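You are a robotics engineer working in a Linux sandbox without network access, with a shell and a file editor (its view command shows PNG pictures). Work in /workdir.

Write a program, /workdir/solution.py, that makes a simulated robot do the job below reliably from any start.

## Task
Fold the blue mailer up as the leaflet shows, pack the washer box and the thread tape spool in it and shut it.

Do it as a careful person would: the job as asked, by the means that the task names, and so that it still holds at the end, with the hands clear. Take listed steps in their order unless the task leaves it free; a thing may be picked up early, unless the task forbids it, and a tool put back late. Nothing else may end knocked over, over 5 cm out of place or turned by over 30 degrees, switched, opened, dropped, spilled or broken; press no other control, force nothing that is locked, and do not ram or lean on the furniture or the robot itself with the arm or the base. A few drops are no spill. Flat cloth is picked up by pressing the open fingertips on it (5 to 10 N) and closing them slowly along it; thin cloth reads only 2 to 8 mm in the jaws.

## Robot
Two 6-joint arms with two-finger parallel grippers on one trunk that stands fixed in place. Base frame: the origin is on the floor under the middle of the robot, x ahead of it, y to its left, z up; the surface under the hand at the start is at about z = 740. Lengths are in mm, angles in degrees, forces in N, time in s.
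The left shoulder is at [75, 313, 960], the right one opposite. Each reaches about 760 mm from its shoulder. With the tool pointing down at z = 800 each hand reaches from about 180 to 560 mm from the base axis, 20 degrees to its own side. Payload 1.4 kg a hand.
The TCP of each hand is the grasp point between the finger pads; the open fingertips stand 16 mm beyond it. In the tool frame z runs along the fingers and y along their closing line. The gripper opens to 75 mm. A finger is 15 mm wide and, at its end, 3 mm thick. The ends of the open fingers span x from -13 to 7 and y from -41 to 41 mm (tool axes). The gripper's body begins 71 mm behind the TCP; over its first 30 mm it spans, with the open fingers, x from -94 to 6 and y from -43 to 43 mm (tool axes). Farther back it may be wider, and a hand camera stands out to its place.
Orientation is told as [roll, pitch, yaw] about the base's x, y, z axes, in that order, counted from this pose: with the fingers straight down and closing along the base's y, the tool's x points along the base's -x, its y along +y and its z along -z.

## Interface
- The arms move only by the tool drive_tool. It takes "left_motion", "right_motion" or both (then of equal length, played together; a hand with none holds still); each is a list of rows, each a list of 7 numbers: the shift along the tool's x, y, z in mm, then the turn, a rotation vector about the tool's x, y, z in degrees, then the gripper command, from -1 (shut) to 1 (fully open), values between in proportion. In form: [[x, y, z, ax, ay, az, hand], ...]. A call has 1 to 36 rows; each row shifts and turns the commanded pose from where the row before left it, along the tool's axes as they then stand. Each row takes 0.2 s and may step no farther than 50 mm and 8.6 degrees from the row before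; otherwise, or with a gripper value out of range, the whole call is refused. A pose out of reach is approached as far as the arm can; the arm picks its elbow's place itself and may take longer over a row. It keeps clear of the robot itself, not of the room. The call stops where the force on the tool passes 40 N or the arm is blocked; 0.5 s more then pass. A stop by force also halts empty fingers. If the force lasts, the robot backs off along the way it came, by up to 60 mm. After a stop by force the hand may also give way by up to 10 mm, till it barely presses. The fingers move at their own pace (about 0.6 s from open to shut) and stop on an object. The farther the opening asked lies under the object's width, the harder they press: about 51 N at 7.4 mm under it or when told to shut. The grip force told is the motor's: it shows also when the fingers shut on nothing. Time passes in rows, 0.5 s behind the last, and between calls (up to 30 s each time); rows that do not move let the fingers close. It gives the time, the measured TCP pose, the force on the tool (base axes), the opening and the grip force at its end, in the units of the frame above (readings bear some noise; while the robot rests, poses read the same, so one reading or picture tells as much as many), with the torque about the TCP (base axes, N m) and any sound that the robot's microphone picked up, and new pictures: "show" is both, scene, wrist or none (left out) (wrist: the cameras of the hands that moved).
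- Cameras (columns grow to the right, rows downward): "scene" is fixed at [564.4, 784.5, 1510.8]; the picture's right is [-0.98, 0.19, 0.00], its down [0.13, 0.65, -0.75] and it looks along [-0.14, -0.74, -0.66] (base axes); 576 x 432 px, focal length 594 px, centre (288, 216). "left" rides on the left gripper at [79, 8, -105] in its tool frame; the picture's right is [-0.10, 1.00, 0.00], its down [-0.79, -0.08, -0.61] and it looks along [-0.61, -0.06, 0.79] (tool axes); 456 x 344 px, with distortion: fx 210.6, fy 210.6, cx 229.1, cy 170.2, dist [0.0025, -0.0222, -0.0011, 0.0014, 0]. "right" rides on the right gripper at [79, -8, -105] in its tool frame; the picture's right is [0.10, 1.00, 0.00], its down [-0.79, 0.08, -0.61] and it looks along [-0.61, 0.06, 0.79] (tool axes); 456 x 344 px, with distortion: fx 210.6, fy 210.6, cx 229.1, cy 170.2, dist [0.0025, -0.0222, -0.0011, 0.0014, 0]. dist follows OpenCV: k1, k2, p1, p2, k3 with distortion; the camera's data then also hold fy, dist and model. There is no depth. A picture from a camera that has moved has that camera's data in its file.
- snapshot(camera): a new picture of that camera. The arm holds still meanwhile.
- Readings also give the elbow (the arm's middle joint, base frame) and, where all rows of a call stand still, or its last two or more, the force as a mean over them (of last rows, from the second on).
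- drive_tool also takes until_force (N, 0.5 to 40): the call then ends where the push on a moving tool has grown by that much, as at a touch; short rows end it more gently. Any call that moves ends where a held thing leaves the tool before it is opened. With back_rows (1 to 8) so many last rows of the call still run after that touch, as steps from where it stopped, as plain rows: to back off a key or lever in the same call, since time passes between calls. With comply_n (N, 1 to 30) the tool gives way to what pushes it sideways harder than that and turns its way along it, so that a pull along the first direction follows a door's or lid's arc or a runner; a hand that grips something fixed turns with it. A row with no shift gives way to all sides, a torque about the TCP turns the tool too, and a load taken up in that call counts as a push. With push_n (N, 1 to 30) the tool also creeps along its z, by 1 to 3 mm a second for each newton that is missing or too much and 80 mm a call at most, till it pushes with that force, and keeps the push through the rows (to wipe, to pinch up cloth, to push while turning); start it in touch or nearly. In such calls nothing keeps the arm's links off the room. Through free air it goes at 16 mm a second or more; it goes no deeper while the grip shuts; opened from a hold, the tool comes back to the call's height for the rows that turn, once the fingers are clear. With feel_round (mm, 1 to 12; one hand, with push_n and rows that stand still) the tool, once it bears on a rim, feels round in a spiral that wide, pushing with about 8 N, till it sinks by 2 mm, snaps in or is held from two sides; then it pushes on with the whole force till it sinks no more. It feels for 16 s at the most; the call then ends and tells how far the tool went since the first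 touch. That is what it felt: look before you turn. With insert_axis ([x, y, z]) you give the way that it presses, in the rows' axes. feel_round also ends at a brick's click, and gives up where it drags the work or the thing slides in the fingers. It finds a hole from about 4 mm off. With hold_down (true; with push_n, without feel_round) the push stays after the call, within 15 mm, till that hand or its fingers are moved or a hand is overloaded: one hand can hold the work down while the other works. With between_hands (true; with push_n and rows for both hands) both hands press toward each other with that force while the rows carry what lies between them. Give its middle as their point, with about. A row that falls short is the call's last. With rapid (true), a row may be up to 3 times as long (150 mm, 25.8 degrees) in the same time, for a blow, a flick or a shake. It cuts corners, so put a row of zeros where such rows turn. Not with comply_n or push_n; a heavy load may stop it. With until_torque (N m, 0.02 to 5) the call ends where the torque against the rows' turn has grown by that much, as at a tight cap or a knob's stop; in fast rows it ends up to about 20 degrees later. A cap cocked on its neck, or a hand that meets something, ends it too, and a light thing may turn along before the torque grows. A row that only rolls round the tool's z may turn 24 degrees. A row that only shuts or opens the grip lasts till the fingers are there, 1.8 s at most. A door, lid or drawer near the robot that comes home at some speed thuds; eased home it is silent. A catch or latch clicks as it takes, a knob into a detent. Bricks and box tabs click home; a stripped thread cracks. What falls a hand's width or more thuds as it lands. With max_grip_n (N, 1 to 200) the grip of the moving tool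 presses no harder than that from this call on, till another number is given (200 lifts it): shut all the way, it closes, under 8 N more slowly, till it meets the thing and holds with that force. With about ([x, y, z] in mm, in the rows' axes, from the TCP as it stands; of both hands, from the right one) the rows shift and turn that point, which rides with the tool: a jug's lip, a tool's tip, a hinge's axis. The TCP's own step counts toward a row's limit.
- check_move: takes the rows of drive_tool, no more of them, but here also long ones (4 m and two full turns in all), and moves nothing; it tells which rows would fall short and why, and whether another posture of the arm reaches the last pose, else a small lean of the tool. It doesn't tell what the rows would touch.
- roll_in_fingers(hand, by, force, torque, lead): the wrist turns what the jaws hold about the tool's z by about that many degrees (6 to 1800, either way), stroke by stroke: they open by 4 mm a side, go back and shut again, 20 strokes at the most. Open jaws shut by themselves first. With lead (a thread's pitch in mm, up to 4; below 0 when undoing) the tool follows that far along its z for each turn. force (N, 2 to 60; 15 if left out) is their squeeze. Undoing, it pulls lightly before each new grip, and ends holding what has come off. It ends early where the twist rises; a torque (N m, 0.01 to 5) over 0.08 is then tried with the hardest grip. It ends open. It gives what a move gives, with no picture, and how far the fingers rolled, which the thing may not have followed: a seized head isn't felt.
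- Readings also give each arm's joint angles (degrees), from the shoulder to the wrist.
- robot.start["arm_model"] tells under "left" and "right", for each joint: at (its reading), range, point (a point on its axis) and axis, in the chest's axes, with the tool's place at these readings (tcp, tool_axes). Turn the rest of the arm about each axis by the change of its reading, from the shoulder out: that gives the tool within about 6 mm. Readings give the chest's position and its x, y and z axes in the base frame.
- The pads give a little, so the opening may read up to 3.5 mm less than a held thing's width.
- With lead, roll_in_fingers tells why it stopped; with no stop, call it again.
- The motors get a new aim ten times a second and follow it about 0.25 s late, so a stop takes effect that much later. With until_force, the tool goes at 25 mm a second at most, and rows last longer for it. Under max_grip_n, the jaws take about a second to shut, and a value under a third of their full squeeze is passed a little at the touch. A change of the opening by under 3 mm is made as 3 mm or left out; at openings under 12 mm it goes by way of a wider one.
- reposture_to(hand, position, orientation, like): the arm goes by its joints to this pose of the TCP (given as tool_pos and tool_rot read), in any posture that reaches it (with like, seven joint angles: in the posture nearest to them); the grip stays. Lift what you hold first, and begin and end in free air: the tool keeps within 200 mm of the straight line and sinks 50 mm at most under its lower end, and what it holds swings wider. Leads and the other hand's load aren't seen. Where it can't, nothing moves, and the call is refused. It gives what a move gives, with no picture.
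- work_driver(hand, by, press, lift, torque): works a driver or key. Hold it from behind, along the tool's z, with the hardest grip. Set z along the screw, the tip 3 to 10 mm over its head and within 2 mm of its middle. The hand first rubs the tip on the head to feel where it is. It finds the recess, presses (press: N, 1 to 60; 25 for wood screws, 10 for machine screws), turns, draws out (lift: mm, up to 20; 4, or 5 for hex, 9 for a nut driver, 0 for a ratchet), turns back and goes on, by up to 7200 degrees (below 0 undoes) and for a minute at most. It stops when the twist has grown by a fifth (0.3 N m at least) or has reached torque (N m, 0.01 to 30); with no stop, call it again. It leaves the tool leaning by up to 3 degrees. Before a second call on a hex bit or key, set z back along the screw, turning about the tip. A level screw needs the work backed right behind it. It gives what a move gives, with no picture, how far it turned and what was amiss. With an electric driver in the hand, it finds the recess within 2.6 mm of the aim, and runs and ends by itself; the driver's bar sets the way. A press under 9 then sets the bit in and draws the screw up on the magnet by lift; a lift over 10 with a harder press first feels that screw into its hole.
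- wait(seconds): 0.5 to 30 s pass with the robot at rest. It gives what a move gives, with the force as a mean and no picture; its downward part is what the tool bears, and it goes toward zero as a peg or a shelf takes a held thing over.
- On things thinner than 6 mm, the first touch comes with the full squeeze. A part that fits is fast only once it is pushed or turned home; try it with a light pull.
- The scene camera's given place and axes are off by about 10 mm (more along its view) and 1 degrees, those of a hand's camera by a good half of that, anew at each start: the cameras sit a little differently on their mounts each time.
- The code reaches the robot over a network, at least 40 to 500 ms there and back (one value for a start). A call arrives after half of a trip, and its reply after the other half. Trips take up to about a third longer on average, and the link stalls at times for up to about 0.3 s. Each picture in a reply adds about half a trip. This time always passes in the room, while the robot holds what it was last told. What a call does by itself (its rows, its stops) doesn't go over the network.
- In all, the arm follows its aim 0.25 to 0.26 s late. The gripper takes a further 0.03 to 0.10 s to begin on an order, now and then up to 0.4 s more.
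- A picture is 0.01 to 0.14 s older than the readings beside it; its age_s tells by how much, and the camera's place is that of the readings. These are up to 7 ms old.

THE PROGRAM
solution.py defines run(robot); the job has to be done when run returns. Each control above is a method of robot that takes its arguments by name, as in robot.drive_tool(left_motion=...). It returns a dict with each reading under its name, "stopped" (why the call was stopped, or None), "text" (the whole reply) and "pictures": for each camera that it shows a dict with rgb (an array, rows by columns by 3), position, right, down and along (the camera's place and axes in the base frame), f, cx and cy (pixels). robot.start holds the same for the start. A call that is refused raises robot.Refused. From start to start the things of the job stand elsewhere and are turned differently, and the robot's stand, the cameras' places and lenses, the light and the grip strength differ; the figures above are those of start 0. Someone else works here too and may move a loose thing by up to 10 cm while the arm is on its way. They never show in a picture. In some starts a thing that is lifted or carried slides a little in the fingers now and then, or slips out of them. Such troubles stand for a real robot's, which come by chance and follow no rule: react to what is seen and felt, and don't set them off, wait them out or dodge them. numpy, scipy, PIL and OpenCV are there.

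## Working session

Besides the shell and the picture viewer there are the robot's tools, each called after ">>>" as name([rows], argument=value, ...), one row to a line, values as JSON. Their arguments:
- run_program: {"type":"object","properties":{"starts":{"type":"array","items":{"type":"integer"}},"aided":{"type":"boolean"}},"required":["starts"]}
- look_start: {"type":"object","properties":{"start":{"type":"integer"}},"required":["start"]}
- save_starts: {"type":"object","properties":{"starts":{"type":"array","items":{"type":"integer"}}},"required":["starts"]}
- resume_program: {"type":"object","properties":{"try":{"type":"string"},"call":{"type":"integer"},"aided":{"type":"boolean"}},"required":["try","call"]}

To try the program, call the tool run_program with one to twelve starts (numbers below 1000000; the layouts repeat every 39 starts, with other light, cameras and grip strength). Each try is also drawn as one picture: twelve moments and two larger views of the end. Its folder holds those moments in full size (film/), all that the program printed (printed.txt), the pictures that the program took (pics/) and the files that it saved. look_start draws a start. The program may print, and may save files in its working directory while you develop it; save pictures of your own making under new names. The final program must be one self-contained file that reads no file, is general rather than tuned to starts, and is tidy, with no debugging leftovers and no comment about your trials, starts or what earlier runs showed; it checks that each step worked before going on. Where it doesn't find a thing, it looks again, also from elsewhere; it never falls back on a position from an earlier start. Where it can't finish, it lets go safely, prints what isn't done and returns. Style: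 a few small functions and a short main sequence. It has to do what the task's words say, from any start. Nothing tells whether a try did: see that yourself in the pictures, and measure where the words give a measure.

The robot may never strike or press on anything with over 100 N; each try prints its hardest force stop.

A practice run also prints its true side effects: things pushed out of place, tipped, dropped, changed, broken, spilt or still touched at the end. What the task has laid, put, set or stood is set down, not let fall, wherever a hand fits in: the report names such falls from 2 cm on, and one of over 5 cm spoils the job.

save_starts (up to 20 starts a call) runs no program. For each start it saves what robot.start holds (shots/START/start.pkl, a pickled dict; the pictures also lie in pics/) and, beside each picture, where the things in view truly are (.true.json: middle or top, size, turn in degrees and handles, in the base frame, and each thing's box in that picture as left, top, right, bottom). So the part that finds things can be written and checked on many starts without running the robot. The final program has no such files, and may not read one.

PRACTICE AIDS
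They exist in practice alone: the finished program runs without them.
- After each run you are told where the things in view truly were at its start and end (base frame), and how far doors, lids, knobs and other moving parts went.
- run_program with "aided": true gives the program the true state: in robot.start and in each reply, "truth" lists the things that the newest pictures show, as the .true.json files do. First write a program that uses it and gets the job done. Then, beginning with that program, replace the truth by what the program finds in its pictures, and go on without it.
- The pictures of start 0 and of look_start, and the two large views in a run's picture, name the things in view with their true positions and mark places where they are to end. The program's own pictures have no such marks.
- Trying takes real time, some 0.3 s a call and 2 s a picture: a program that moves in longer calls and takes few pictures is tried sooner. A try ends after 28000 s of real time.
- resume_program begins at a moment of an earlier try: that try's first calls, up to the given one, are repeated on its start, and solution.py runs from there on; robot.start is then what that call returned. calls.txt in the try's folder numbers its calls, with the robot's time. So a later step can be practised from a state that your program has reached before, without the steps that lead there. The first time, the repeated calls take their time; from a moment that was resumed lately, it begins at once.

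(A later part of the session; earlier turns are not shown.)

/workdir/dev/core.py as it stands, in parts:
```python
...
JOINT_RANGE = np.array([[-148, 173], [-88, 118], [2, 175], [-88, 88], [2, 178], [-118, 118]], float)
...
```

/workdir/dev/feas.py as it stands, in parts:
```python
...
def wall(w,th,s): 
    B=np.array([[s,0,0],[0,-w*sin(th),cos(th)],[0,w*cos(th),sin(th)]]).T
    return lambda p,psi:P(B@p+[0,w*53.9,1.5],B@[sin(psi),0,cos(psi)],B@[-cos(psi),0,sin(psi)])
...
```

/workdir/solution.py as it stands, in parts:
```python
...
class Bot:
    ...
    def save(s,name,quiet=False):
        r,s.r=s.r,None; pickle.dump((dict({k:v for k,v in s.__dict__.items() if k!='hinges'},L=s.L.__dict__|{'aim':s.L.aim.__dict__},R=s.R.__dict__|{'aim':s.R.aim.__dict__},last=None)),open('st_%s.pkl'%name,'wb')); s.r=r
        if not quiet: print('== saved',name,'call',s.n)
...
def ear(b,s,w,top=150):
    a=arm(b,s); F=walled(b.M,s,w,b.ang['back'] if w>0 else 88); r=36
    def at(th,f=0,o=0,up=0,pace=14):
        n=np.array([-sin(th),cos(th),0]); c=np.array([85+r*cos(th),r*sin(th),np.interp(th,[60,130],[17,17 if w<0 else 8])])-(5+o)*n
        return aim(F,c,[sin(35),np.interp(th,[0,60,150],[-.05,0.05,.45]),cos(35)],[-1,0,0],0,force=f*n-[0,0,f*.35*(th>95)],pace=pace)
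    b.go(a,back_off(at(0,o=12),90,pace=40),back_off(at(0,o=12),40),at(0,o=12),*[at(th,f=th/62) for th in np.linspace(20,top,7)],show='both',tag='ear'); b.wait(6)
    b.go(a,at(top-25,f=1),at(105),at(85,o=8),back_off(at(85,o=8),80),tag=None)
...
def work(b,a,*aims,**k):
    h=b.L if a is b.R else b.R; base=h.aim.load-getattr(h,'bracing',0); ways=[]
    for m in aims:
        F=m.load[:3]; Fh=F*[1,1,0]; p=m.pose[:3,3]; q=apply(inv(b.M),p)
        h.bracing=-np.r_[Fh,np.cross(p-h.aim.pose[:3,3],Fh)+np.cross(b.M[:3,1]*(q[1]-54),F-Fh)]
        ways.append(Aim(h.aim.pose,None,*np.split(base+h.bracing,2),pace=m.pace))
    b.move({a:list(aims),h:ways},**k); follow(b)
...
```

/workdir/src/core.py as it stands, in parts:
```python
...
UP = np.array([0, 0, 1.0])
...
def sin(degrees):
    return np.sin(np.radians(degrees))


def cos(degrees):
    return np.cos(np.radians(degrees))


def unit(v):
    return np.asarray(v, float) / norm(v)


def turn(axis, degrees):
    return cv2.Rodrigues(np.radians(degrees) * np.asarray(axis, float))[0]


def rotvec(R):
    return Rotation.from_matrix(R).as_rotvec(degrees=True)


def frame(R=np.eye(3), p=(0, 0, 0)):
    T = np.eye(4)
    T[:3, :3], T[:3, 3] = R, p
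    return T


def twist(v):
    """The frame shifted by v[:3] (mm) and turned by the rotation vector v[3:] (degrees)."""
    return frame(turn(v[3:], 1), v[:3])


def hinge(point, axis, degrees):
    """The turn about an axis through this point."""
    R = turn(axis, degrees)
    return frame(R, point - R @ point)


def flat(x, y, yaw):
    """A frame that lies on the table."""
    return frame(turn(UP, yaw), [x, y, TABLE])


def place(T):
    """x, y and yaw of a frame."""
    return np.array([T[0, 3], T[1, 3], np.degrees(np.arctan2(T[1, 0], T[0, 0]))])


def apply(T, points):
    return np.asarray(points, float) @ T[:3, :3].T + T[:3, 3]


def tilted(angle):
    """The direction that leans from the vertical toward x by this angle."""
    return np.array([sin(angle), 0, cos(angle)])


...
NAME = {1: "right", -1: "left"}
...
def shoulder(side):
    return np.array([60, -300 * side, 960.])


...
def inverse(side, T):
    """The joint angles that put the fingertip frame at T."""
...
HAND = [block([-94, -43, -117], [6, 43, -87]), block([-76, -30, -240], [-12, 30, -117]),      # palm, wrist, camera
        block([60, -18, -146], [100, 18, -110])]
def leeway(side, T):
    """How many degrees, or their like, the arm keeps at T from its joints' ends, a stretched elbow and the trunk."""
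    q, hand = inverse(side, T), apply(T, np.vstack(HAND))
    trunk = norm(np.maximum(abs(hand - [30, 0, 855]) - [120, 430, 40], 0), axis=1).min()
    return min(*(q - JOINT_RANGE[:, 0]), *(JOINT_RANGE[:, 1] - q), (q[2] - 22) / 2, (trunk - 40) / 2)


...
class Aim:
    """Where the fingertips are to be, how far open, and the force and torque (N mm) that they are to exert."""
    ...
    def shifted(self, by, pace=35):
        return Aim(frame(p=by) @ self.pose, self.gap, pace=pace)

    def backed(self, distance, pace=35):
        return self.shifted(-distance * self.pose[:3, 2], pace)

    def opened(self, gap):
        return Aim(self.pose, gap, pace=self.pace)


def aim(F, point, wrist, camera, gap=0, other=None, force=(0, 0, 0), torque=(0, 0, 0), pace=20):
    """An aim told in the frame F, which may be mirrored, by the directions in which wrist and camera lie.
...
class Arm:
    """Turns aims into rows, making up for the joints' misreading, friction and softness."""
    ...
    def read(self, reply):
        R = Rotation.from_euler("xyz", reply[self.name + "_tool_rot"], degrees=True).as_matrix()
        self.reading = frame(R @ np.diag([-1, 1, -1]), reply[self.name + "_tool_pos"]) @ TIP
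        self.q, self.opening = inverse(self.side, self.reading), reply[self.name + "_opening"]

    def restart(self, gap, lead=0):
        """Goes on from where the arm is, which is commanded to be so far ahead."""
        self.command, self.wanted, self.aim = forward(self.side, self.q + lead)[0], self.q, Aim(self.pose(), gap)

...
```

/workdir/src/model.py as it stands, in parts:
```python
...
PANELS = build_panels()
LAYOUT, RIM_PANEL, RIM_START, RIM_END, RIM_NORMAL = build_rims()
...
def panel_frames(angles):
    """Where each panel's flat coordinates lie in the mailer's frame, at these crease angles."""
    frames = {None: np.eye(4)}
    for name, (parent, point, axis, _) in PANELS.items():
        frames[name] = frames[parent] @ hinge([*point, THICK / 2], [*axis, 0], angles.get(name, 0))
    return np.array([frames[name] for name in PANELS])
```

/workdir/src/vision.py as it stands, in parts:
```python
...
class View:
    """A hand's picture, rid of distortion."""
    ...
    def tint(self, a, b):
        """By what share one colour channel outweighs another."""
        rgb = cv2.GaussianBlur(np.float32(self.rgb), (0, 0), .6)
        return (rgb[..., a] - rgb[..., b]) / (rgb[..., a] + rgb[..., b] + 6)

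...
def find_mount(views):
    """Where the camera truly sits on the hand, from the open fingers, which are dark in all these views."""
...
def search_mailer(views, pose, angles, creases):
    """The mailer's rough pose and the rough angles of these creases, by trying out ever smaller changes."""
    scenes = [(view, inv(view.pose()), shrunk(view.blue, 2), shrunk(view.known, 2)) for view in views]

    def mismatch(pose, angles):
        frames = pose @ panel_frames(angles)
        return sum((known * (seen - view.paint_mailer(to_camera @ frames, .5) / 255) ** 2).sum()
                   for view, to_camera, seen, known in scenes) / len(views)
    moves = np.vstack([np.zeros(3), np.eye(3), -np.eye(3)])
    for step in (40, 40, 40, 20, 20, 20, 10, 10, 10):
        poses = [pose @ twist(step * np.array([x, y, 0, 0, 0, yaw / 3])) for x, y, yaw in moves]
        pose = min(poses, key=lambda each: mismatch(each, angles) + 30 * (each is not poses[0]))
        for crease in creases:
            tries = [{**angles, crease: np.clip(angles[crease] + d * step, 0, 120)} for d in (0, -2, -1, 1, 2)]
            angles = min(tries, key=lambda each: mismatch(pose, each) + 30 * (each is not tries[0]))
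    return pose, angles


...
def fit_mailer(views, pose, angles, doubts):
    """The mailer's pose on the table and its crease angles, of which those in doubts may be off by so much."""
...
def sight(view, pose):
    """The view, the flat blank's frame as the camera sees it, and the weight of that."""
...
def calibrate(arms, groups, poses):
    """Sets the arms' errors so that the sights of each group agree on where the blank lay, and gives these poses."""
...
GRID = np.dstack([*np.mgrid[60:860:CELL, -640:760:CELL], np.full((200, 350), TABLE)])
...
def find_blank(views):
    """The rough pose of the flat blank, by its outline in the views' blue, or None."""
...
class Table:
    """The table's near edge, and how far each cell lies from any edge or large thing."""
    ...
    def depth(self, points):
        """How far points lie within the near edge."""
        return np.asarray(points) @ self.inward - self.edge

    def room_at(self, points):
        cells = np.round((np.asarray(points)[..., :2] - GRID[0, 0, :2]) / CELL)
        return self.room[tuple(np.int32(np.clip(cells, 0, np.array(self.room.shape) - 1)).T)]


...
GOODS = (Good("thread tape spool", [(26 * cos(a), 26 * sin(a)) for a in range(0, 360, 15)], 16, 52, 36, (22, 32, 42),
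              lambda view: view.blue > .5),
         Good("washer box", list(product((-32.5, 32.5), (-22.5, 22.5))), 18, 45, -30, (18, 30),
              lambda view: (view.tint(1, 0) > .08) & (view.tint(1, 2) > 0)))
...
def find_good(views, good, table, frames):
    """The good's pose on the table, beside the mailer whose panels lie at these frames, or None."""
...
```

```bash
cd /workdir/src
python3 - <<'E'
v=open('vision.py').read()
v=v.replace("for step in (40, 40, 40, 20, 20, 20, 10, 10, 10):","for step in [40] * 5 + [20] * 5 + [10] * 4:")
v=v.replace("lambda view: view.blue > .5)","lambda view: (view.blue > .5) & (view.tint(2, 1) > .08))")
open('vision.py','w').write(v)
E
cat > cell.py <<'E'


# ---------------------------------------------------------------- the robot at work

class Trouble(Exception):
    """A step has gone wrong."""


def check(condition, otherwise):
    if not condition:
        raise Trouble(otherwise)


def sided(box, side):
    """The mailer's frame, mirrored so that x points to this side."""
    return box @ np.diag([side, 1, 1, 1])


def home(box, side):
    """Where a hand waits beside the mailer, and sees all of it."""
    return aim(sided(box, side), [190, -50, 150], [.62, -.2, .75], [0, -1, 0], 75, pace=40)


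class Cell:
    """The robot, and what it knows of the table and the things on it."""

    def __init__(self, robot):
        self.robot, self.arms = robot, {side: Arm(side, robot.start) for side in NAME}
        self.angles, self.goods, self.sights, self.lays, self.clicks = dict.fromkeys(PANELS, 0), {}, [], [], 0
        self.box = self.table = self.bench = self.edge_pose = self.holder = self.grip = None

    def take_in(self, reply):
        self.clicks += str(reply.get("heard")).count("click")
        for arm in self.arms.values():
            arm.read(reply)
        if self.holder:
            self.box = flat(*place(self.arms[self.holder].pose() @ self.grip))

    def play(self, legs, options):
        """Drives the arms along legs, each an aim for either or both, and gives those that a stop has left over."""
        rows, owners, held = {side: [] for side in legs[0]}, [], {side: arm.aim for side, arm in self.arms.items()}
        for index, leg in enumerate(legs):
            owners += [index] * max(self.arms[side].count(each) for side, each in leg.items())
            for side, each in leg.items():
                rows[side] += self.arms[side].rows(each, owners.count(index))
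        for first in range(0, len(owners), 36):
            motions = {NAME[side] + "_motion": each[first:first + 36] for side, each in rows.items()}
            reply = self.robot.drive_tool(**motions, **options)
            self.take_in(reply)
            stop = reply["stopped"] and reply["text"]
            if stop or any("out of reach" in key for key in reply):
                row = re.search(r"stopped in row (\d+)", stop or "")
                legs = legs[owners[min(first + (int(row[1]) - 1 if row else 36), len(owners) - 1)]:]
                for side, arm in self.arms.items():
                    arm.restart(legs[0].get(side, held[side]).gap)
                check(not stop or "left the tool" in stop, reply["stopped"])
                return [{**held, **leg} for leg in legs]
        return []

    def move(self, ways, **options):
        """Takes the hands through their lists of aims, in step with each other."""
        count = max(map(len, ways.values()))
        legs = [{side: way[min(i, len(way) - 1)] for side, way in ways.items()} for i in range(count)]
        for _ in range(3):
            legs, options = self.play(legs, options), {}
            if not legs:
                return
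        check(all(norm(self.arms[side].pose()[:3, 3] - each.pose[:3, 3]) < 25 for side, each in legs[-1].items()),
              "a hand can't get to its place")

    def go(self, side, *aims, **options):
        self.move({side: aims}, **options)

    def rest(self, ways):
        """Takes the hands along these ways to their waiting places."""
        self.move({side: [*way, home(self.bench, side)] for side, way in ways.items()})
        for side in ways:
            self.arms[side].restart(75, self.arms[side].lead)

    def wait(self, seconds):
        self.take_in(self.robot.wait(seconds=seconds))

    def hold(self, side):
        """From now on the mailer goes with this hand, or with none."""
        self.holder, self.grip = side, side and inv(self.arms[side].pose()) @ self.box

    def view(self, side):
        return View(self.arms[side], self.arms[-side], self.robot.snapshot(camera=NAME[side])["pictures"][NAME[side]])

    def tour(self, F, stations):
        """Both hands' views from these stations, each a point and the directions of wrist and camera."""
        views = []
        for station in stations:
            self.move({side: [aim(F @ np.diag([side, 1, 1, 1]), *station, 75, pace=45)] for side in NAME})
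            views += [self.view(side) for side in NAME]
        return views

    def see_blank(self, views):
        """Finds the flat blank in these views, and learns the arms' errors from all that has been seen of it."""
        pose = search_mailer(views, self.box, {}, ())[0]
        self.sights.append([sight(view, pose) for view in views])
        self.lays = calibrate(self.arms, self.sights, self.lays + [pose])
        self.box, self.table = self.lays[-1], Table([view for view, *_ in self.sights[0]], self.lays[0])

    def look(self, **expected):
        """Finds the mailer and its angles with the free hands' cameras. The named creases have just been worked."""
        views = [self.view(side) for side in NAME if side != self.holder]
        worked = {crease.replace("_", " "): angle for crease, angle in expected.items()}
        pose, angles = search_mailer(views, self.box, {**self.angles, **worked}, worked)
        doubts = {crease: 15 if crease in worked else 3 for crease in PANELS if crease != "floor"}
        self.box, self.angles = fit_mailer(views, pose, angles, doubts)
        self.hold(self.holder)
        return views
E
cat > steps.py <<'E'


# ---------------------------------------------------------------- looking round

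AHEAD = flat(0, 0, -90)
SURVEY = (([340, 350, 230], [0, -.2, 1], [1, -.2, 0]), ([140, 380, 230], [.25, -.2, 1], [1, -.2, 0]),
          ([260, 450, 220], [0, -.35, 1], [0, -1, 0]))
WORK_VIEWS = (([130, -40, 110], [.15, -.5, .85], [0, -1, 0]), ([135, 0, 150], [0, -.2, 1], [1, 0, 0]),
              ([190, 20, 120], [.55, .1, .83], [-1, 0, 0]), ([130, 0, 120], [.5, 0, .85], [1, 0, 0]),
              ([190, -50, 150], [.62, -.2, .75], [0, -1, 0]))


def survey(cell):
    """Finds the blank, the table and the goods, and chooses where to work."""
    views = cell.tour(AHEAD, SURVEY)
    for arm in cell.arms.values():
        own = [view for view in views if view.arm is arm]
        tints = np.array([view.tint(2, 0) for view in own])
        arm.mount, arm.cast = find_mount(own), np.median(tints[tints > .17])
    cell.box = find_blank(views)
    check(cell.box is not None, "the blank isn't to be seen")
    cell.see_blank(views)
    cell.goods = {good: find_good(views, good, cell.table, cell.box @ panel_frames({})) for good in GOODS}
    cell.bench, cell.edge_pose = choose_bench(cell.table), choose_edge_pose(cell.table)


def choose_bench(table):
    """The pose for folding: between the arms, and well on the table."""
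    def amiss(y):
        return abs(y) + 9 * max(0, 80 - table.depth([400, y, 0])) + 9 * max(0, 60 - table.room_at([400, y - 70]))
    y = min(range(-160, 160, 4), key=amiss)
    return flat(400, y, -90 + y / 10)


def at_edge(table, x, yaw):
    """The blank's pose with its front wall over the table's edge, this far along the edge."""
    along = np.cross(UP, table.inward)
    return flat(*(x * along - table.inward * (table.depth(turn(UP, yaw) @ [HOOK_X, -112, 0]) + OVERHANG))[:2], yaw)


def choose_edge_pose(table):
    """The pose at the edge that leaves the arms the most leeway for swinging the floor up."""
    def score(box):
        rim = apply(box, RIM_START)
        ease = min(*(leeway(-1, each.pose) for each in swing_aims(box)), leeway(1, hold_back_wall(box, 60).pose),
                   leeway(1, hold_back_wall(box, 5).pose), (rim[RIM_START[:, 1] < 54, 0].min() - 150) / 2)
        return min(ease, 15) - abs(place(box)[2] - square) / 10 - np.sum((table.room_at(rim) < 4) & (table.depth(rim) > 30)) / 2
    square = np.degrees(np.arctan2(-table.inward[0], table.inward[1])) 
    return max((at_edge(table, x, square + d) for x in range(-100, 440, 20) for d in range(-28, 29, 7)), key=score)


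# ---------------------------------------------------------------- sliding the blank

MIDDLE = frame(p=[0, 50, 0])
PRESS_POINTS = [(0, -60), (0, 20), (0, 100), (0, 210)] + [(s * x, y) for s in NAME for x, y in ((150, 0), (60, 165), (60, -50))]


def next_lay(table, box, goal):
    """Where one stroke should take the blank on its way to the goal. It is turned well away from the edge."""
    start, end = place(box @ MIDDLE), place(goal @ MIDDLE)
    way = end - start
    way[2] = (way[2] + 180) % 360 - 180
    if abs(way[2]) > 30:
        way[:2] += 80 * table.inward[:2]
        way[2] *= norm(way[:2]) < 90
    return flat(*(start + way / max(1, norm(way[:2]) / 80, abs(way[2]) / 22))) @ inv(MIDDLE)


def press(side, point, height, force=(0, 0, 0), pace=25):
    """Closed fingertips over a point of the table, leaning back as far as the reach asks."""
    reach = (point - shoulder(side)) * [1, 1, 0]
    wrist = UP - unit(reach) * np.interp(norm(reach), [380, 650], [0, .8]) + [0, -.25 * side, 0]
    return aim(np.eye(4), point + height * UP, wrist, [-.3, -side, 0], force=force, pace=pace)


def choose_press_points(table, box, target):
    """For each hand a point of the blank, at its start and end: far apart, on the table and within reach."""
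    def ease(side, ends):
        poses = [press(side, end, 5).pose for end in ends]
        return min(*(leeway(side, pose) for pose in poses), *(table.room_at(ends) - 25),
                   *(440 - table.depth(apply(pose, np.vstack(HAND))).max() for pose in poses))

    def score(pair):
        (right, _, right_ease), (left, _, left_ease) = pair
        hands = [apply(press(side, ends[0], 5).pose, np.vstack(HAND)) for side, ends in ((1, right), (-1, left))]
        gap = min(cKDTree(hands[0]).query(hands[1])[0].min() - 70, (left - right)[:, 1].min() - 40)
        return 30 * min(right_ease, left_ease, gap / 3, 10) + norm(left[0] - right[0])
    ends = [np.array([apply(pose, [*point, 0]) for pose in (box, target)]) for point in PRESS_POINTS]
    options = [[(each, side, ease(side, each)) for each in ends] for side in NAME]
    return {side: each for each, side, _ in max(product(*options), key=score)}


def stroke(cell, target):
    """Presses on the blank with both hands and slides it toward the target."""
    points, ways = choose_press_points(cell.table, cell.box, target), {}
    for side, (start, end) in points.items():
        pull = 3.5 * (end - start) / max(norm(end - start), 10) - 9 * UP
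        ways[side] = [press(side, start, 70, pace=45), press(side, start, 8), press(side, start, 4, -9 * UP, 10),
                      press(side, start, 4, pull), press(side, end, 4, pull, 12), press(side, end, 5, pace=10),
                      press(side, end, 30, pace=15), press(side, end, 130, pace=40).opened(75)]
    cell.move(ways)
    cell.box = target
    cell.see_blank([cell.view(side) for side in NAME])


def lies_at_edge(cell):
    off = place(inv(cell.edge_pose) @ cell.box)
    return abs(off[0]) < 20 and abs(off[2]) < 5 and abs(cell.table.depth(apply(cell.box, [HOOK_X, -112, 0])) + OVERHANG) < 8


def slide_to_edge(cell):
    for _ in range(20):
        along = cell.edge_pose[:3, 3] @ np.cross(UP, cell.table.inward)
        cell.edge_pose = at_edge(cell.table, along, place(cell.edge_pose)[2])
        if lies_at_edge(cell):
            return
        stroke(cell, next_lay(cell.table, cell.box, cell.edge_pose))
    raise Trouble("the blank doesn't slide to the table's edge")


def measure_arms(cell):
    """Learns the arms' errors in the postures of the work."""
    cell.see_blank(cell.tour(cell.bench, WORK_VIEWS))


# ---------------------------------------------------------------- front and back wall

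HOOK_X, OVERHANG, SWING = -50, 42, 104


def walled(box, side, wall, angle):
    """A wall's frame: x along its crease toward this side, y into the box and z up the wall."""
    R = [[1, 0, 0], [0, -wall * sin(angle), wall * cos(angle)], [0, cos(angle), sin(angle)]]
    return sided(box, side) @ frame(R, [0, wall * 53.9, 1.5])


def tipped(box, angle):
    """The mailer's frame with the floor swung up about the back crease."""
    return box @ hinge([0, 53.9, 1.5], [-1, 0, 0], angle)


def hold_back_wall(box, height, force=0):
    return aim(box, [55, 84, height], [.55, .58, .6], [1, 0, 0], force=[0, 0, -force])


def hook(box, angle, force=0, slope=60):
    """The left hand's lower finger under the front wall, with the floor swung up by this angle."""
    def ray(a):
        return np.array([0, -cos(a), sin(a)])
    point = [HOOK_X, 53.9, 1.5] + 165.8 * ray(angle) - 1.5 * ray(angle + 90) - 25 * ray(max(angle, slope))
    push = force * (ray(angle + 90) - ray(angle) * (angle < slope))
    return aim(box, point, ray(slope), [-1, 0, 0], 72, UP, push, pace=14)


def wall_grip(box, side, angle, gap=0, press=0, torque=0, tilt=38, pace=14):
    """A hand's pinch on the front wall, which presses the box down and bends the wall inward."""
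    F = walled(box, side, -1, angle)
    down = F[:3, :3].T @ [0, 0, -press]
    return aim(F, [44, 0, 34], tilted(tilt), [1, 0, 0], gap, None, down, np.cross([0, 0, -34], down) - [torque, 0, 0], pace)


def swing_aims(box):
    """The left hand's chief poses while it swings the floor up and lays it down again."""
    return [hook(box, 0).shifted(box[:3, :3] @ [0, -28, -4]), *(hook(box, angle) for angle in (0, 50, SWING)),
            *(wall_grip(tipped(box, angle), -1, 62 - angle, tilt=24) for angle in (57, 0))]


def pinches_card(cell, side):
    return 1 < cell.arms[side].opening < 7


def swing_floor(cell):
    """Creases the back wall: the right hand holds it down, and the left one swings the floor up over it."""
    box, under = cell.box, hook(cell.box, 0)
    cell.go(1, hold_back_wall(box, 12).shifted(110 * UP, 40), hold_back_wall(box, 30), hold_back_wall(box, 9),
            hold_back_wall(box, 5, 11))
    cell.go(-1, *(under.shifted(box[:3, :3] @ by, pace) for by, pace in
                  (([0, -28, 150], 40), ([0, -28, 40], 35), ([0, -28, -4], 15), ([0, 0, -4], 10))),
            *(hook(box, angle, .7 + angle / 130) for angle in np.linspace(10, SWING, 9)))
    cell.wait(3)
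    cell.go(-1, hook(box, 85), hook(box, 65), *(wall_grip(tipped(box, 57), -1, 3, gap, tilt=24) for gap in (66, 20, 0, 0)))
    check(pinches_card(cell, -1), "the front wall wasn't caught")
    lifted = hold_back_wall(box, 15)
    cell.rest({1: [hold_back_wall(box, 9), lifted, lifted.backed(60)]})


def crease_front(cell):
    """Lays the floor down by the pinched front wall, takes it to the bench and bends that wall well over."""
    def grip(box, angle, **options):
        return wall_grip(box, -1, angle, tilt=24, **options)
    box, turned = cell.box, cell.bench @ frame(turn(UP, 24))
    way = inv(box) @ turned
    way = np.r_[way[:3, 3], rotvec(way[:3, :3])]
    cell.go(-1, *(grip(tipped(box, angle), 62 - angle, press=1) for angle in (45, 33, 20)),
            grip(box, 65, press=2, torque=100),
            *(grip(box @ twist(way * share), 85, press=2, torque=130) for share in np.linspace(0, 1, 5)),
            *(grip(turned, angle, press=1 + angle / 50, torque=2.1 * angle) for angle in (100, 115, 128, 140)))
    cell.wait(11)
    cell.box = cell.bench @ frame(turn(UP, -10))
    cell.go(-1, grip(turned, 115, press=1, torque=100), grip(turned, 88, press=1), grip(cell.box, 88, press=1),
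            grip(cell.box, 85))
    let_go(cell, -1)
    cell.look(front=81, back=50)


def let_go(cell, side, distance=70, gap=30):
    """Opens a hand and draws it back."""
    cell.hold(None)
    here = cell.arms[side].aim
    slack = Aim(here.pose, gap)
    cell.rest({side: [here.opened(here.gap), slack, slack.backed(distance), slack.backed(distance).shifted(40 * UP)]})


def crease_back(cell):
    """Bends the back wall well over by its right ear."""
    def grip(angle, gap=0, torque=0, out=0, pace=14):
        F = walled(box, 1, 1, angle)
        down = F[:3, :3].T @ [0, 0, -torque / 108 - (torque > 0)]
        return aim(F, [104 + out, 0, 33 + out / 4], tilted(30), [-1, 0, 0], gap, None, down,
                   np.cross([0, 0, -33], down) - [torque, 0, 0], pace)
    box, rest = cell.box, cell.angles["back"]
    first = max(rest, 47) + 10
    cell.go(1, grip(80, 45, out=90, pace=40), grip(first, 45, out=45, pace=30), grip(first, 45, pace=20),
            grip(first), grip(first))
    check(pinches_card(cell, 1), "the back wall wasn't caught")
    cell.go(1, *(grip(angle, torque=4 * (angle - max(rest, angle / 2))) for angle in np.linspace(first + 15, 140, 5)))
    cell.wait(11)
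    cell.rest({1: [grip(110, torque=100), grip(84), grip(84, 30), grip(84, 30, out=45, pace=30),
                   grip(84, 30, out=90, pace=40)]})
    cell.look(back=78)


def take_front_wall(cell, side):
    """One hand takes the box by its front wall and holds it at the bench."""
    around = wall_grip(cell.box, side, cell.angles["front"], 36, pace=20)
    cell.go(side, around.backed(70).shifted(50 * UP, 40), around.backed(45), around, around.opened(0),
            wall_grip(cell.box, side, 88, press=1), wall_grip(cell.bench, side, 88, press=2))
    check(pinches_card(cell, side), "the front wall wasn't caught")
    cell.box, cell.angles["front"] = cell.bench, 88
    cell.hold(side)
    cell.look()
E
cat > dev.py <<'E'


# ================================================================ dev harness
import pickle, os, io, glob, time, sys, traceback
np.set_printoptions(precision=1, suppress=True, linewidth=220)
G_ = globals()
class Pk(pickle.Pickler):
    def persistent_id(s, o):
        if isinstance(o, type) and G_.get(o.__name__) is o and o.__name__ in ('Cell', 'Arm', 'Aim', 'View', 'Table'): return o.__name__
        if isinstance(o, Good): return 'good%d' % GOODS.index(o)
        if isinstance(o, Spy): return 'robot'
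class Upk(pickle.Unpickler):
    def persistent_load(s, k): return GOODS[int(k[4:])] if k.startswith('good') else None if k == 'robot' else G_[k]
def dump(o, f):
    with open(f, 'wb') as h: Pk(h).dump(o)
def load(f): return Upk(open(f, 'rb')).load()
def _vs(s):
    d = {k: v for k, v in s.__dict__.items() if k not in ('known', 'blue', 'rgb')}
    if '_png' not in d: d['_png'] = s._png = cv2.imencode('.png', s.rgb)[1].tobytes()
    return d
def _vl(s, d): s.__dict__.update(d); s.rgb = cv2.imdecode(np.frombuffer(d['_png'], np.uint8), 1)
View.__getstate__, View.__setstate__ = _vs, _vl
def log(*a):
    with open('log.txt', 'a') as f: print(*a, file=f)
def tname(n):
    n = n.replace('blue mailer ', '').replace('wall top', 'top').replace(' wall', '').replace('lid wing', 'wing')
    return 'flap' if 'flap' in n else n
def sh(n): return n.replace('right ', 'R').replace('left ', 'L').replace('front ear', 'fe').replace('back ear', 'be').replace('outer', 'o').replace('inner', 'i').replace('top', 't').replace('wing', 'w')
class Spy:
    def __init__(s, r, n=0, true=None): s.r, s.start, s.n, s.last, s.lastn, s.true, s.fresh = r, r.start, n, r.start, n, true or {}, set(); s.note(r.start)
    def note(s, rep):
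        for t in rep.get('truth') or []: s.true[tname(t['name'])] = t; s.fresh.add(tname(t['name']))
    def __getattr__(s, k):
        def f(**kw):
            rep = getattr(s.r, k)(**kw); s.n += 1; s.note(rep)
            if 'left_tool_pos' in rep: s.last, s.lastn = rep, s.n
            for l in rep['text'].split('\n'):
                if l and not l.startswith(('time_s', 'left_', 'right_', 'chest', 'left joints', 'right joints')) and k != 'snapshot': log('    TEXT', s.n, l[:170])
            return rep
        return f
def truth_line(c):
    T = c.robot.true
    if 'blue mailer' not in T: return ''
    m = T['blue mailer']
    return 'true %s %s t%s ' % (m['centre'], m['yaw'], m['tilt']) + ' '.join('%s=%.0f%s' % (sh(k), T[k]['now'], '' if k in c.robot.fresh else '?') for k in PANELS if k in T and abs(T[k].get('now', 0)) > 3)
def wrap(cls, name, after=None, before=None):
    f = getattr(cls, name)
    def g(s, *a, **k):
        b = before(s, *a, **k) if before else None
        try: return f(s, *a, **k)
        finally:
            if after: after(s, b, *a, **k)
    setattr(cls, name, g)
def caller():
    f = sys._getframe(2)
    while f.f_code.co_name in ('g', 'go', 'rest', 'move', 'caller', 'moved', 'tour', 'brace'): f = f.f_back
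    return '%s:%d' % (f.f_code.co_name, f.f_lineno)
def moved(c, b, ways, **k):
    M = c.box if c.box is not None else np.eye(4); out = []
    for side in ways:
        a = c.arms[side]; T, W = inv(M) @ a.pose(), inv(M) @ a.aim.pose
        out.append('%s p%s e%s o%.1f' % (a.name[0], T[:3, 3].round(), (T - W)[:3, 3], a.opening))
    log('  #%d %s t%.0f' % (c.robot.n, caller(), c.robot.last['time_s']), ' | '.join(out))
    if caller().split(':')[0] in PEEK or caller() in PEEK:
        c.robot.fresh = set()
        for side in ways: c.view(side)
        log('       ', truth_line(c))
def viewed(f):
    def g(c, side):
        v = f(c, side); dump(v, 'v%03d.pkl' % c.robot.n); return v
    return g
def before_look(c, *a, **k):
    if not a: c.robot.fresh = set()
    return dict(box=c.box, angles=dict(c.angles), n=c.robot.n, holder=c.holder, t=time.process_time())
def looked(c, b, *a, **k):
    log('  LOOK %d %s cpu %.1f est %s' % (c.robot.n, caller(), time.process_time() - b['t'], place(c.box)), ' '.join('%s=%.0f' % (sh(k), v) for k, v in c.angles.items() if abs(v) > 3))
    log('       ', truth_line(c))
    if not a: dump(dict(b, end=c.robot.n, args=k, true=c.robot.true, fresh=c.robot.fresh, box2=c.box, angles2=c.angles), 'look%03d.pkl' % c.robot.n)
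    else: log('        edge %.0f %.0f' % (np.degrees(np.arctan2(*c.table.inward[1::-1])), c.table.edge), 'goal', None if c.edge_pose is None else place(c.edge_pose), 'errors', c.arms[-1].errors, c.arms[1].errors)
PEEK = ()
Cell.view = viewed(Cell.view)
wrap(Cell, 'move', moved); wrap(Cell, 'look', looked, before_look); wrap(Cell, 'see_blank', looked, before_look)
def sig(r): return np.r_[r['time_s'] / 3, r['left_tool_pos'], r['right_tool_pos'], r['left_tool_rot'], r['right_tool_rot']]
def dev_run(robot, steps, upto=None):
    first = None
    if robot.start['time_s'] > 1:
        fs = sorted(glob.glob('/workdir/runs/*/sig_*.npy'))[::-1]; f = min(fs, key=lambda f: norm(np.load(f) - sig(robot.start)).round(0))
        d = load(f.replace('sig_', 'st_').replace('.npy', '.pkl')); cell = d['cell']; cell.robot = Spy(robot, d['n'], d['true']); first = d['name']
        log('resumed', f, norm(np.load(f) - sig(robot.start)))
    else: cell = Cell(Spy(robot))
    for name, step, *args in steps:
        if first and name != first: continue
        first = None; r = cell.robot
        if r.lastn:
            key = '%03d_%s' % (r.lastn, name.replace(' ', '-')); dump(dict(cell=cell, n=r.lastn, name=name, true=r.true), 'st_%s.pkl' % key); np.save('sig_%s.npy' % key, sig(r.last))
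        if name == upto: break
        log('== %s (call %d)' % (name, r.lastn))
        try: DO(cell, step, *args)
        except Exception as e:
            log('FAILED', name, traceback.format_exc(limit=-3) if not isinstance(e, Trouble) else e); print('FAILED', name, e)
            r.fresh = set(); [cell.view(s) for s in NAME]; log('       ', truth_line(cell)); break
    log('end', cell.robot.last['time_s'], 'cpu %.0f' % time.process_time())
def DO(cell, step, *args): step(cell, *args)
E
cat > mk.sh <<'E'
#!/bin/bash
# mk.sh [experiment.py]: builds solution.py (with the dev harness if an experiment is given)
cd /workdir/src
cat core.py model.py vision.py cell.py steps.py ${1:+dev.py} $1 > ../solution.py
python3 -c "exec(open('../solution.py').read())"
E
chmod +x mk.sh
cat > t5.py <<'E'
exec(open('tv.py').read())
class Tb(Table):
    def __init__(s,h,D,end=None):
        s.inward=np.array([cos(h),sin(h),0]); s.edge=D; d=s.depth(GRID); al=GRID@np.cross(UP,s.inward)
        s.room=np.clip(np.minimum(np.minimum(d,490-d),al-(end if end is not None else -999)),0,None)
if __name__=='__main__':
  for h,D,end in ((-45,110,None),(-45,160,None),(-45,213,None),(-45,265,None),(-45,290,None),(0,266,-120)):
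    T=Tb(h,D,end); t=time.time(); E=choose_edge_pose(T)
    print(D,place(choose_bench(T)),place(E),np.array([leeway(-1,a.pose) for a in swing_aims(E)]+[leeway(1,hold_back_wall(E,z).pose) for z in (5,60,120)]),'%.1f'%(time.time()-t))
E
python3 t5.py
```

```text
110 [400.   0. -90.] [ 402.2  135.2 -121. ] [ 1.7 12.5 20.7 23.   4.2 -0.9 19.3 18.9 16.4] 0.4
160 [400.   0. -90.] [ 423.4   85.7 -121. ] [10.2 21.8 26.5 26.9 13.2 10.4 16.5 16.  13. ] 0.4
213 [400.  -16.  -91.6] [ 432.6   20.  -121. ] [14.3 26.1 33.8 22.1 23.3 22.5 15.6 15.1 11.9] 0.4
265 [400.  -88.  -98.8] [ 406.6  -67.2 -135. ] [16.7 26.6 29.1 10.3 18.9 17.6 34.9 34.9 34.5] 0.4
290 [ 400.  -124.  -102.4] [ 385.1 -102.2 -149. ] [16.3 17.2 18.7  2.6  6.9  4.  34.2 34.  35.2] 0.4
266 [400.   12.  -88.8] [336. 100. -90.] [-20.  -18.7  26.9  43.7  23.7 -15.   -6.8 -12.4 -18.4] 0.4
```

```bash
cd /workdir/src; cat > t6.py <<'E'
__name__='x'; exec(open('t5.py').read())
def why(side,T):
    q, hand = inverse(side, T), apply(T, np.vstack(HAND))
    trunk = norm(np.maximum(abs(hand - [30, 0, 855]) - [120, 430, 40], 0), axis=1).min()
    v=np.r_[q - JOINT_RANGE[:, 0],JOINT_RANGE[:, 1] - q, (q[2] - 22) / 2, (trunk - 40) / 2]; i=v.argmin()
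    return '%s:%.0f'%((['J%d-'%k for k in range(1,7)]+['J%d+'%k for k in range(1,7)]+['elb','trunk'])[i],v[i])
def show(E): print('  ',place(E),*[why(-1,a.pose) for a in swing_aims(E)],'|',*[why(1,hold_back_wall(E,z).pose) for z in (5,60)])
if len(sys.argv)<2:
  T=Tb(-45,110)
  for x in (300,380,440):
    for yaw in (-107,-121,-135): show(at_edge(T,x,yaw))
  T=Tb(0,266,-120)
  for x in (0,60,120):
    for yaw in (-90,-104,-118,-130): show(at_edge(T,x,yaw))
E
python3 t6.py
```

```text
   [ 346.7   77.5 -107. ] trunk:-20 trunk:-13 trunk:28 elb:41 trunk:30 trunk:-5 | elb:17 elb:16
   [ 345.6   78.7 -121. ] trunk:-20 trunk:-8 trunk:28 J6-:33 J6-:20 trunk:4 | elb:34 elb:34
   [ 339.4   84.9 -135. ] trunk:-9 trunk:-0 J6-:18 J6-:21 J6-:-1 J6-:-7 | trunk:39 trunk:39
   [ 403.3  134.1 -107. ] trunk:-3 trunk:7 J6-:37 J6-:34 J6-:24 J3+:21 | elb:-4 elb:-4
   [ 402.2  135.2 -121. ] trunk:2 trunk:12 J6-:21 J6-:23 J6-:4 J6-:-1 | elb:19 elb:19
   [ 396.   141.4 -135. ] J6-:-7 J6-:-3 J6-:3 J6-:11 J6-:-17 J6-:-25 | elb:36 elb:36
   [ 445.7  176.5 -107. ] trunk:12 J3+:24 J6-:28 J6-:28 J6-:14 J6-:11 | elb:-4 elb:-4
   [ 444.6  177.6 -121. ] J6-:5 J6-:8 J6-:12 J6-:16 J6-:-6 J6-:-12 | elb:-4 elb:-4
   [ 438.4  183.8 -135. ] J6-:-18 J6-:-13 J6-:-6 J6-:4 J6-:-26 J6-:-34 | elb:25 elb:25
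   [336.   0. -90.] trunk:-20 trunk:-19 trunk:27 elb:34 trunk:24 trunk:-15 | J4+:-16 J4+:-22
   [ 320.6    0.  -104. ] trunk:-20 trunk:-20 trunk:17 elb:36 trunk:19 trunk:-19 | J4+:23 J4+:16
   [ 299.4    0.  -118. ] trunk:-20 trunk:-20 trunk:7 elb:38 trunk:14 trunk:-20 | J5-:35 J5-:35
   [ 277.7    0.  -130. ] trunk:-20 trunk:-20 trunk:-1 J6-:39 trunk:11 trunk:-20 | trunk:19 trunk:17
   [336.  60. -90.] trunk:-20 trunk:-19 trunk:27 elb:40 trunk:24 trunk:-15 | J4+:-11 J4+:-16
   [ 320.6   60.  -104. ] trunk:-20 trunk:-20 trunk:17 elb:42 trunk:19 trunk:-19 | elb:21 elb:20
   [ 299.4   60.  -118. ] trunk:-20 trunk:-20 trunk:7 J6-:41 trunk:14 trunk:-20 | J5-:35 J5-:35
   [ 277.7   60.  -130. ] trunk:-20 trunk:-20 trunk:-1 J6-:33 trunk:11 trunk:-20 | trunk:19 trunk:17
   [336. 120. -90.] trunk:-20 trunk:-19 trunk:27 elb:45 J3+:23 trunk:-15 | J4+:-5 J4+:-10
   [ 320.6  120.  -104. ] trunk:-20 trunk:-20 trunk:17 J6-:44 trunk:19 trunk:-19 | elb:16 elb:15
   [ 299.4  120.  -118. ] trunk:-20 trunk:-20 trunk:7 J6-:34 trunk:14 trunk:-20 | J5-:37 J5-:37
   [ 277.7  120.  -130. ] trunk:-20 trunk:-20 trunk:-1 J6-:27 J6-:2 trunk:-20 | trunk:19 trunk:17
```

```bash
cd /workdir/src; cat > x1.py <<'E'
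STEPS=(("survey",survey),("slide",slide_to_edge),("measure",measure_arms),("slide2",slide_to_edge),("swing",swing_floor),("front",crease_front),("back",crease_back),("take",take_front_wall,-1),("end",None))
PEEK=('swing_floor',)
def run(robot): dev_run(robot,STEPS,'end')
E
./mk.sh x1.py
```

```text
(no output)
```

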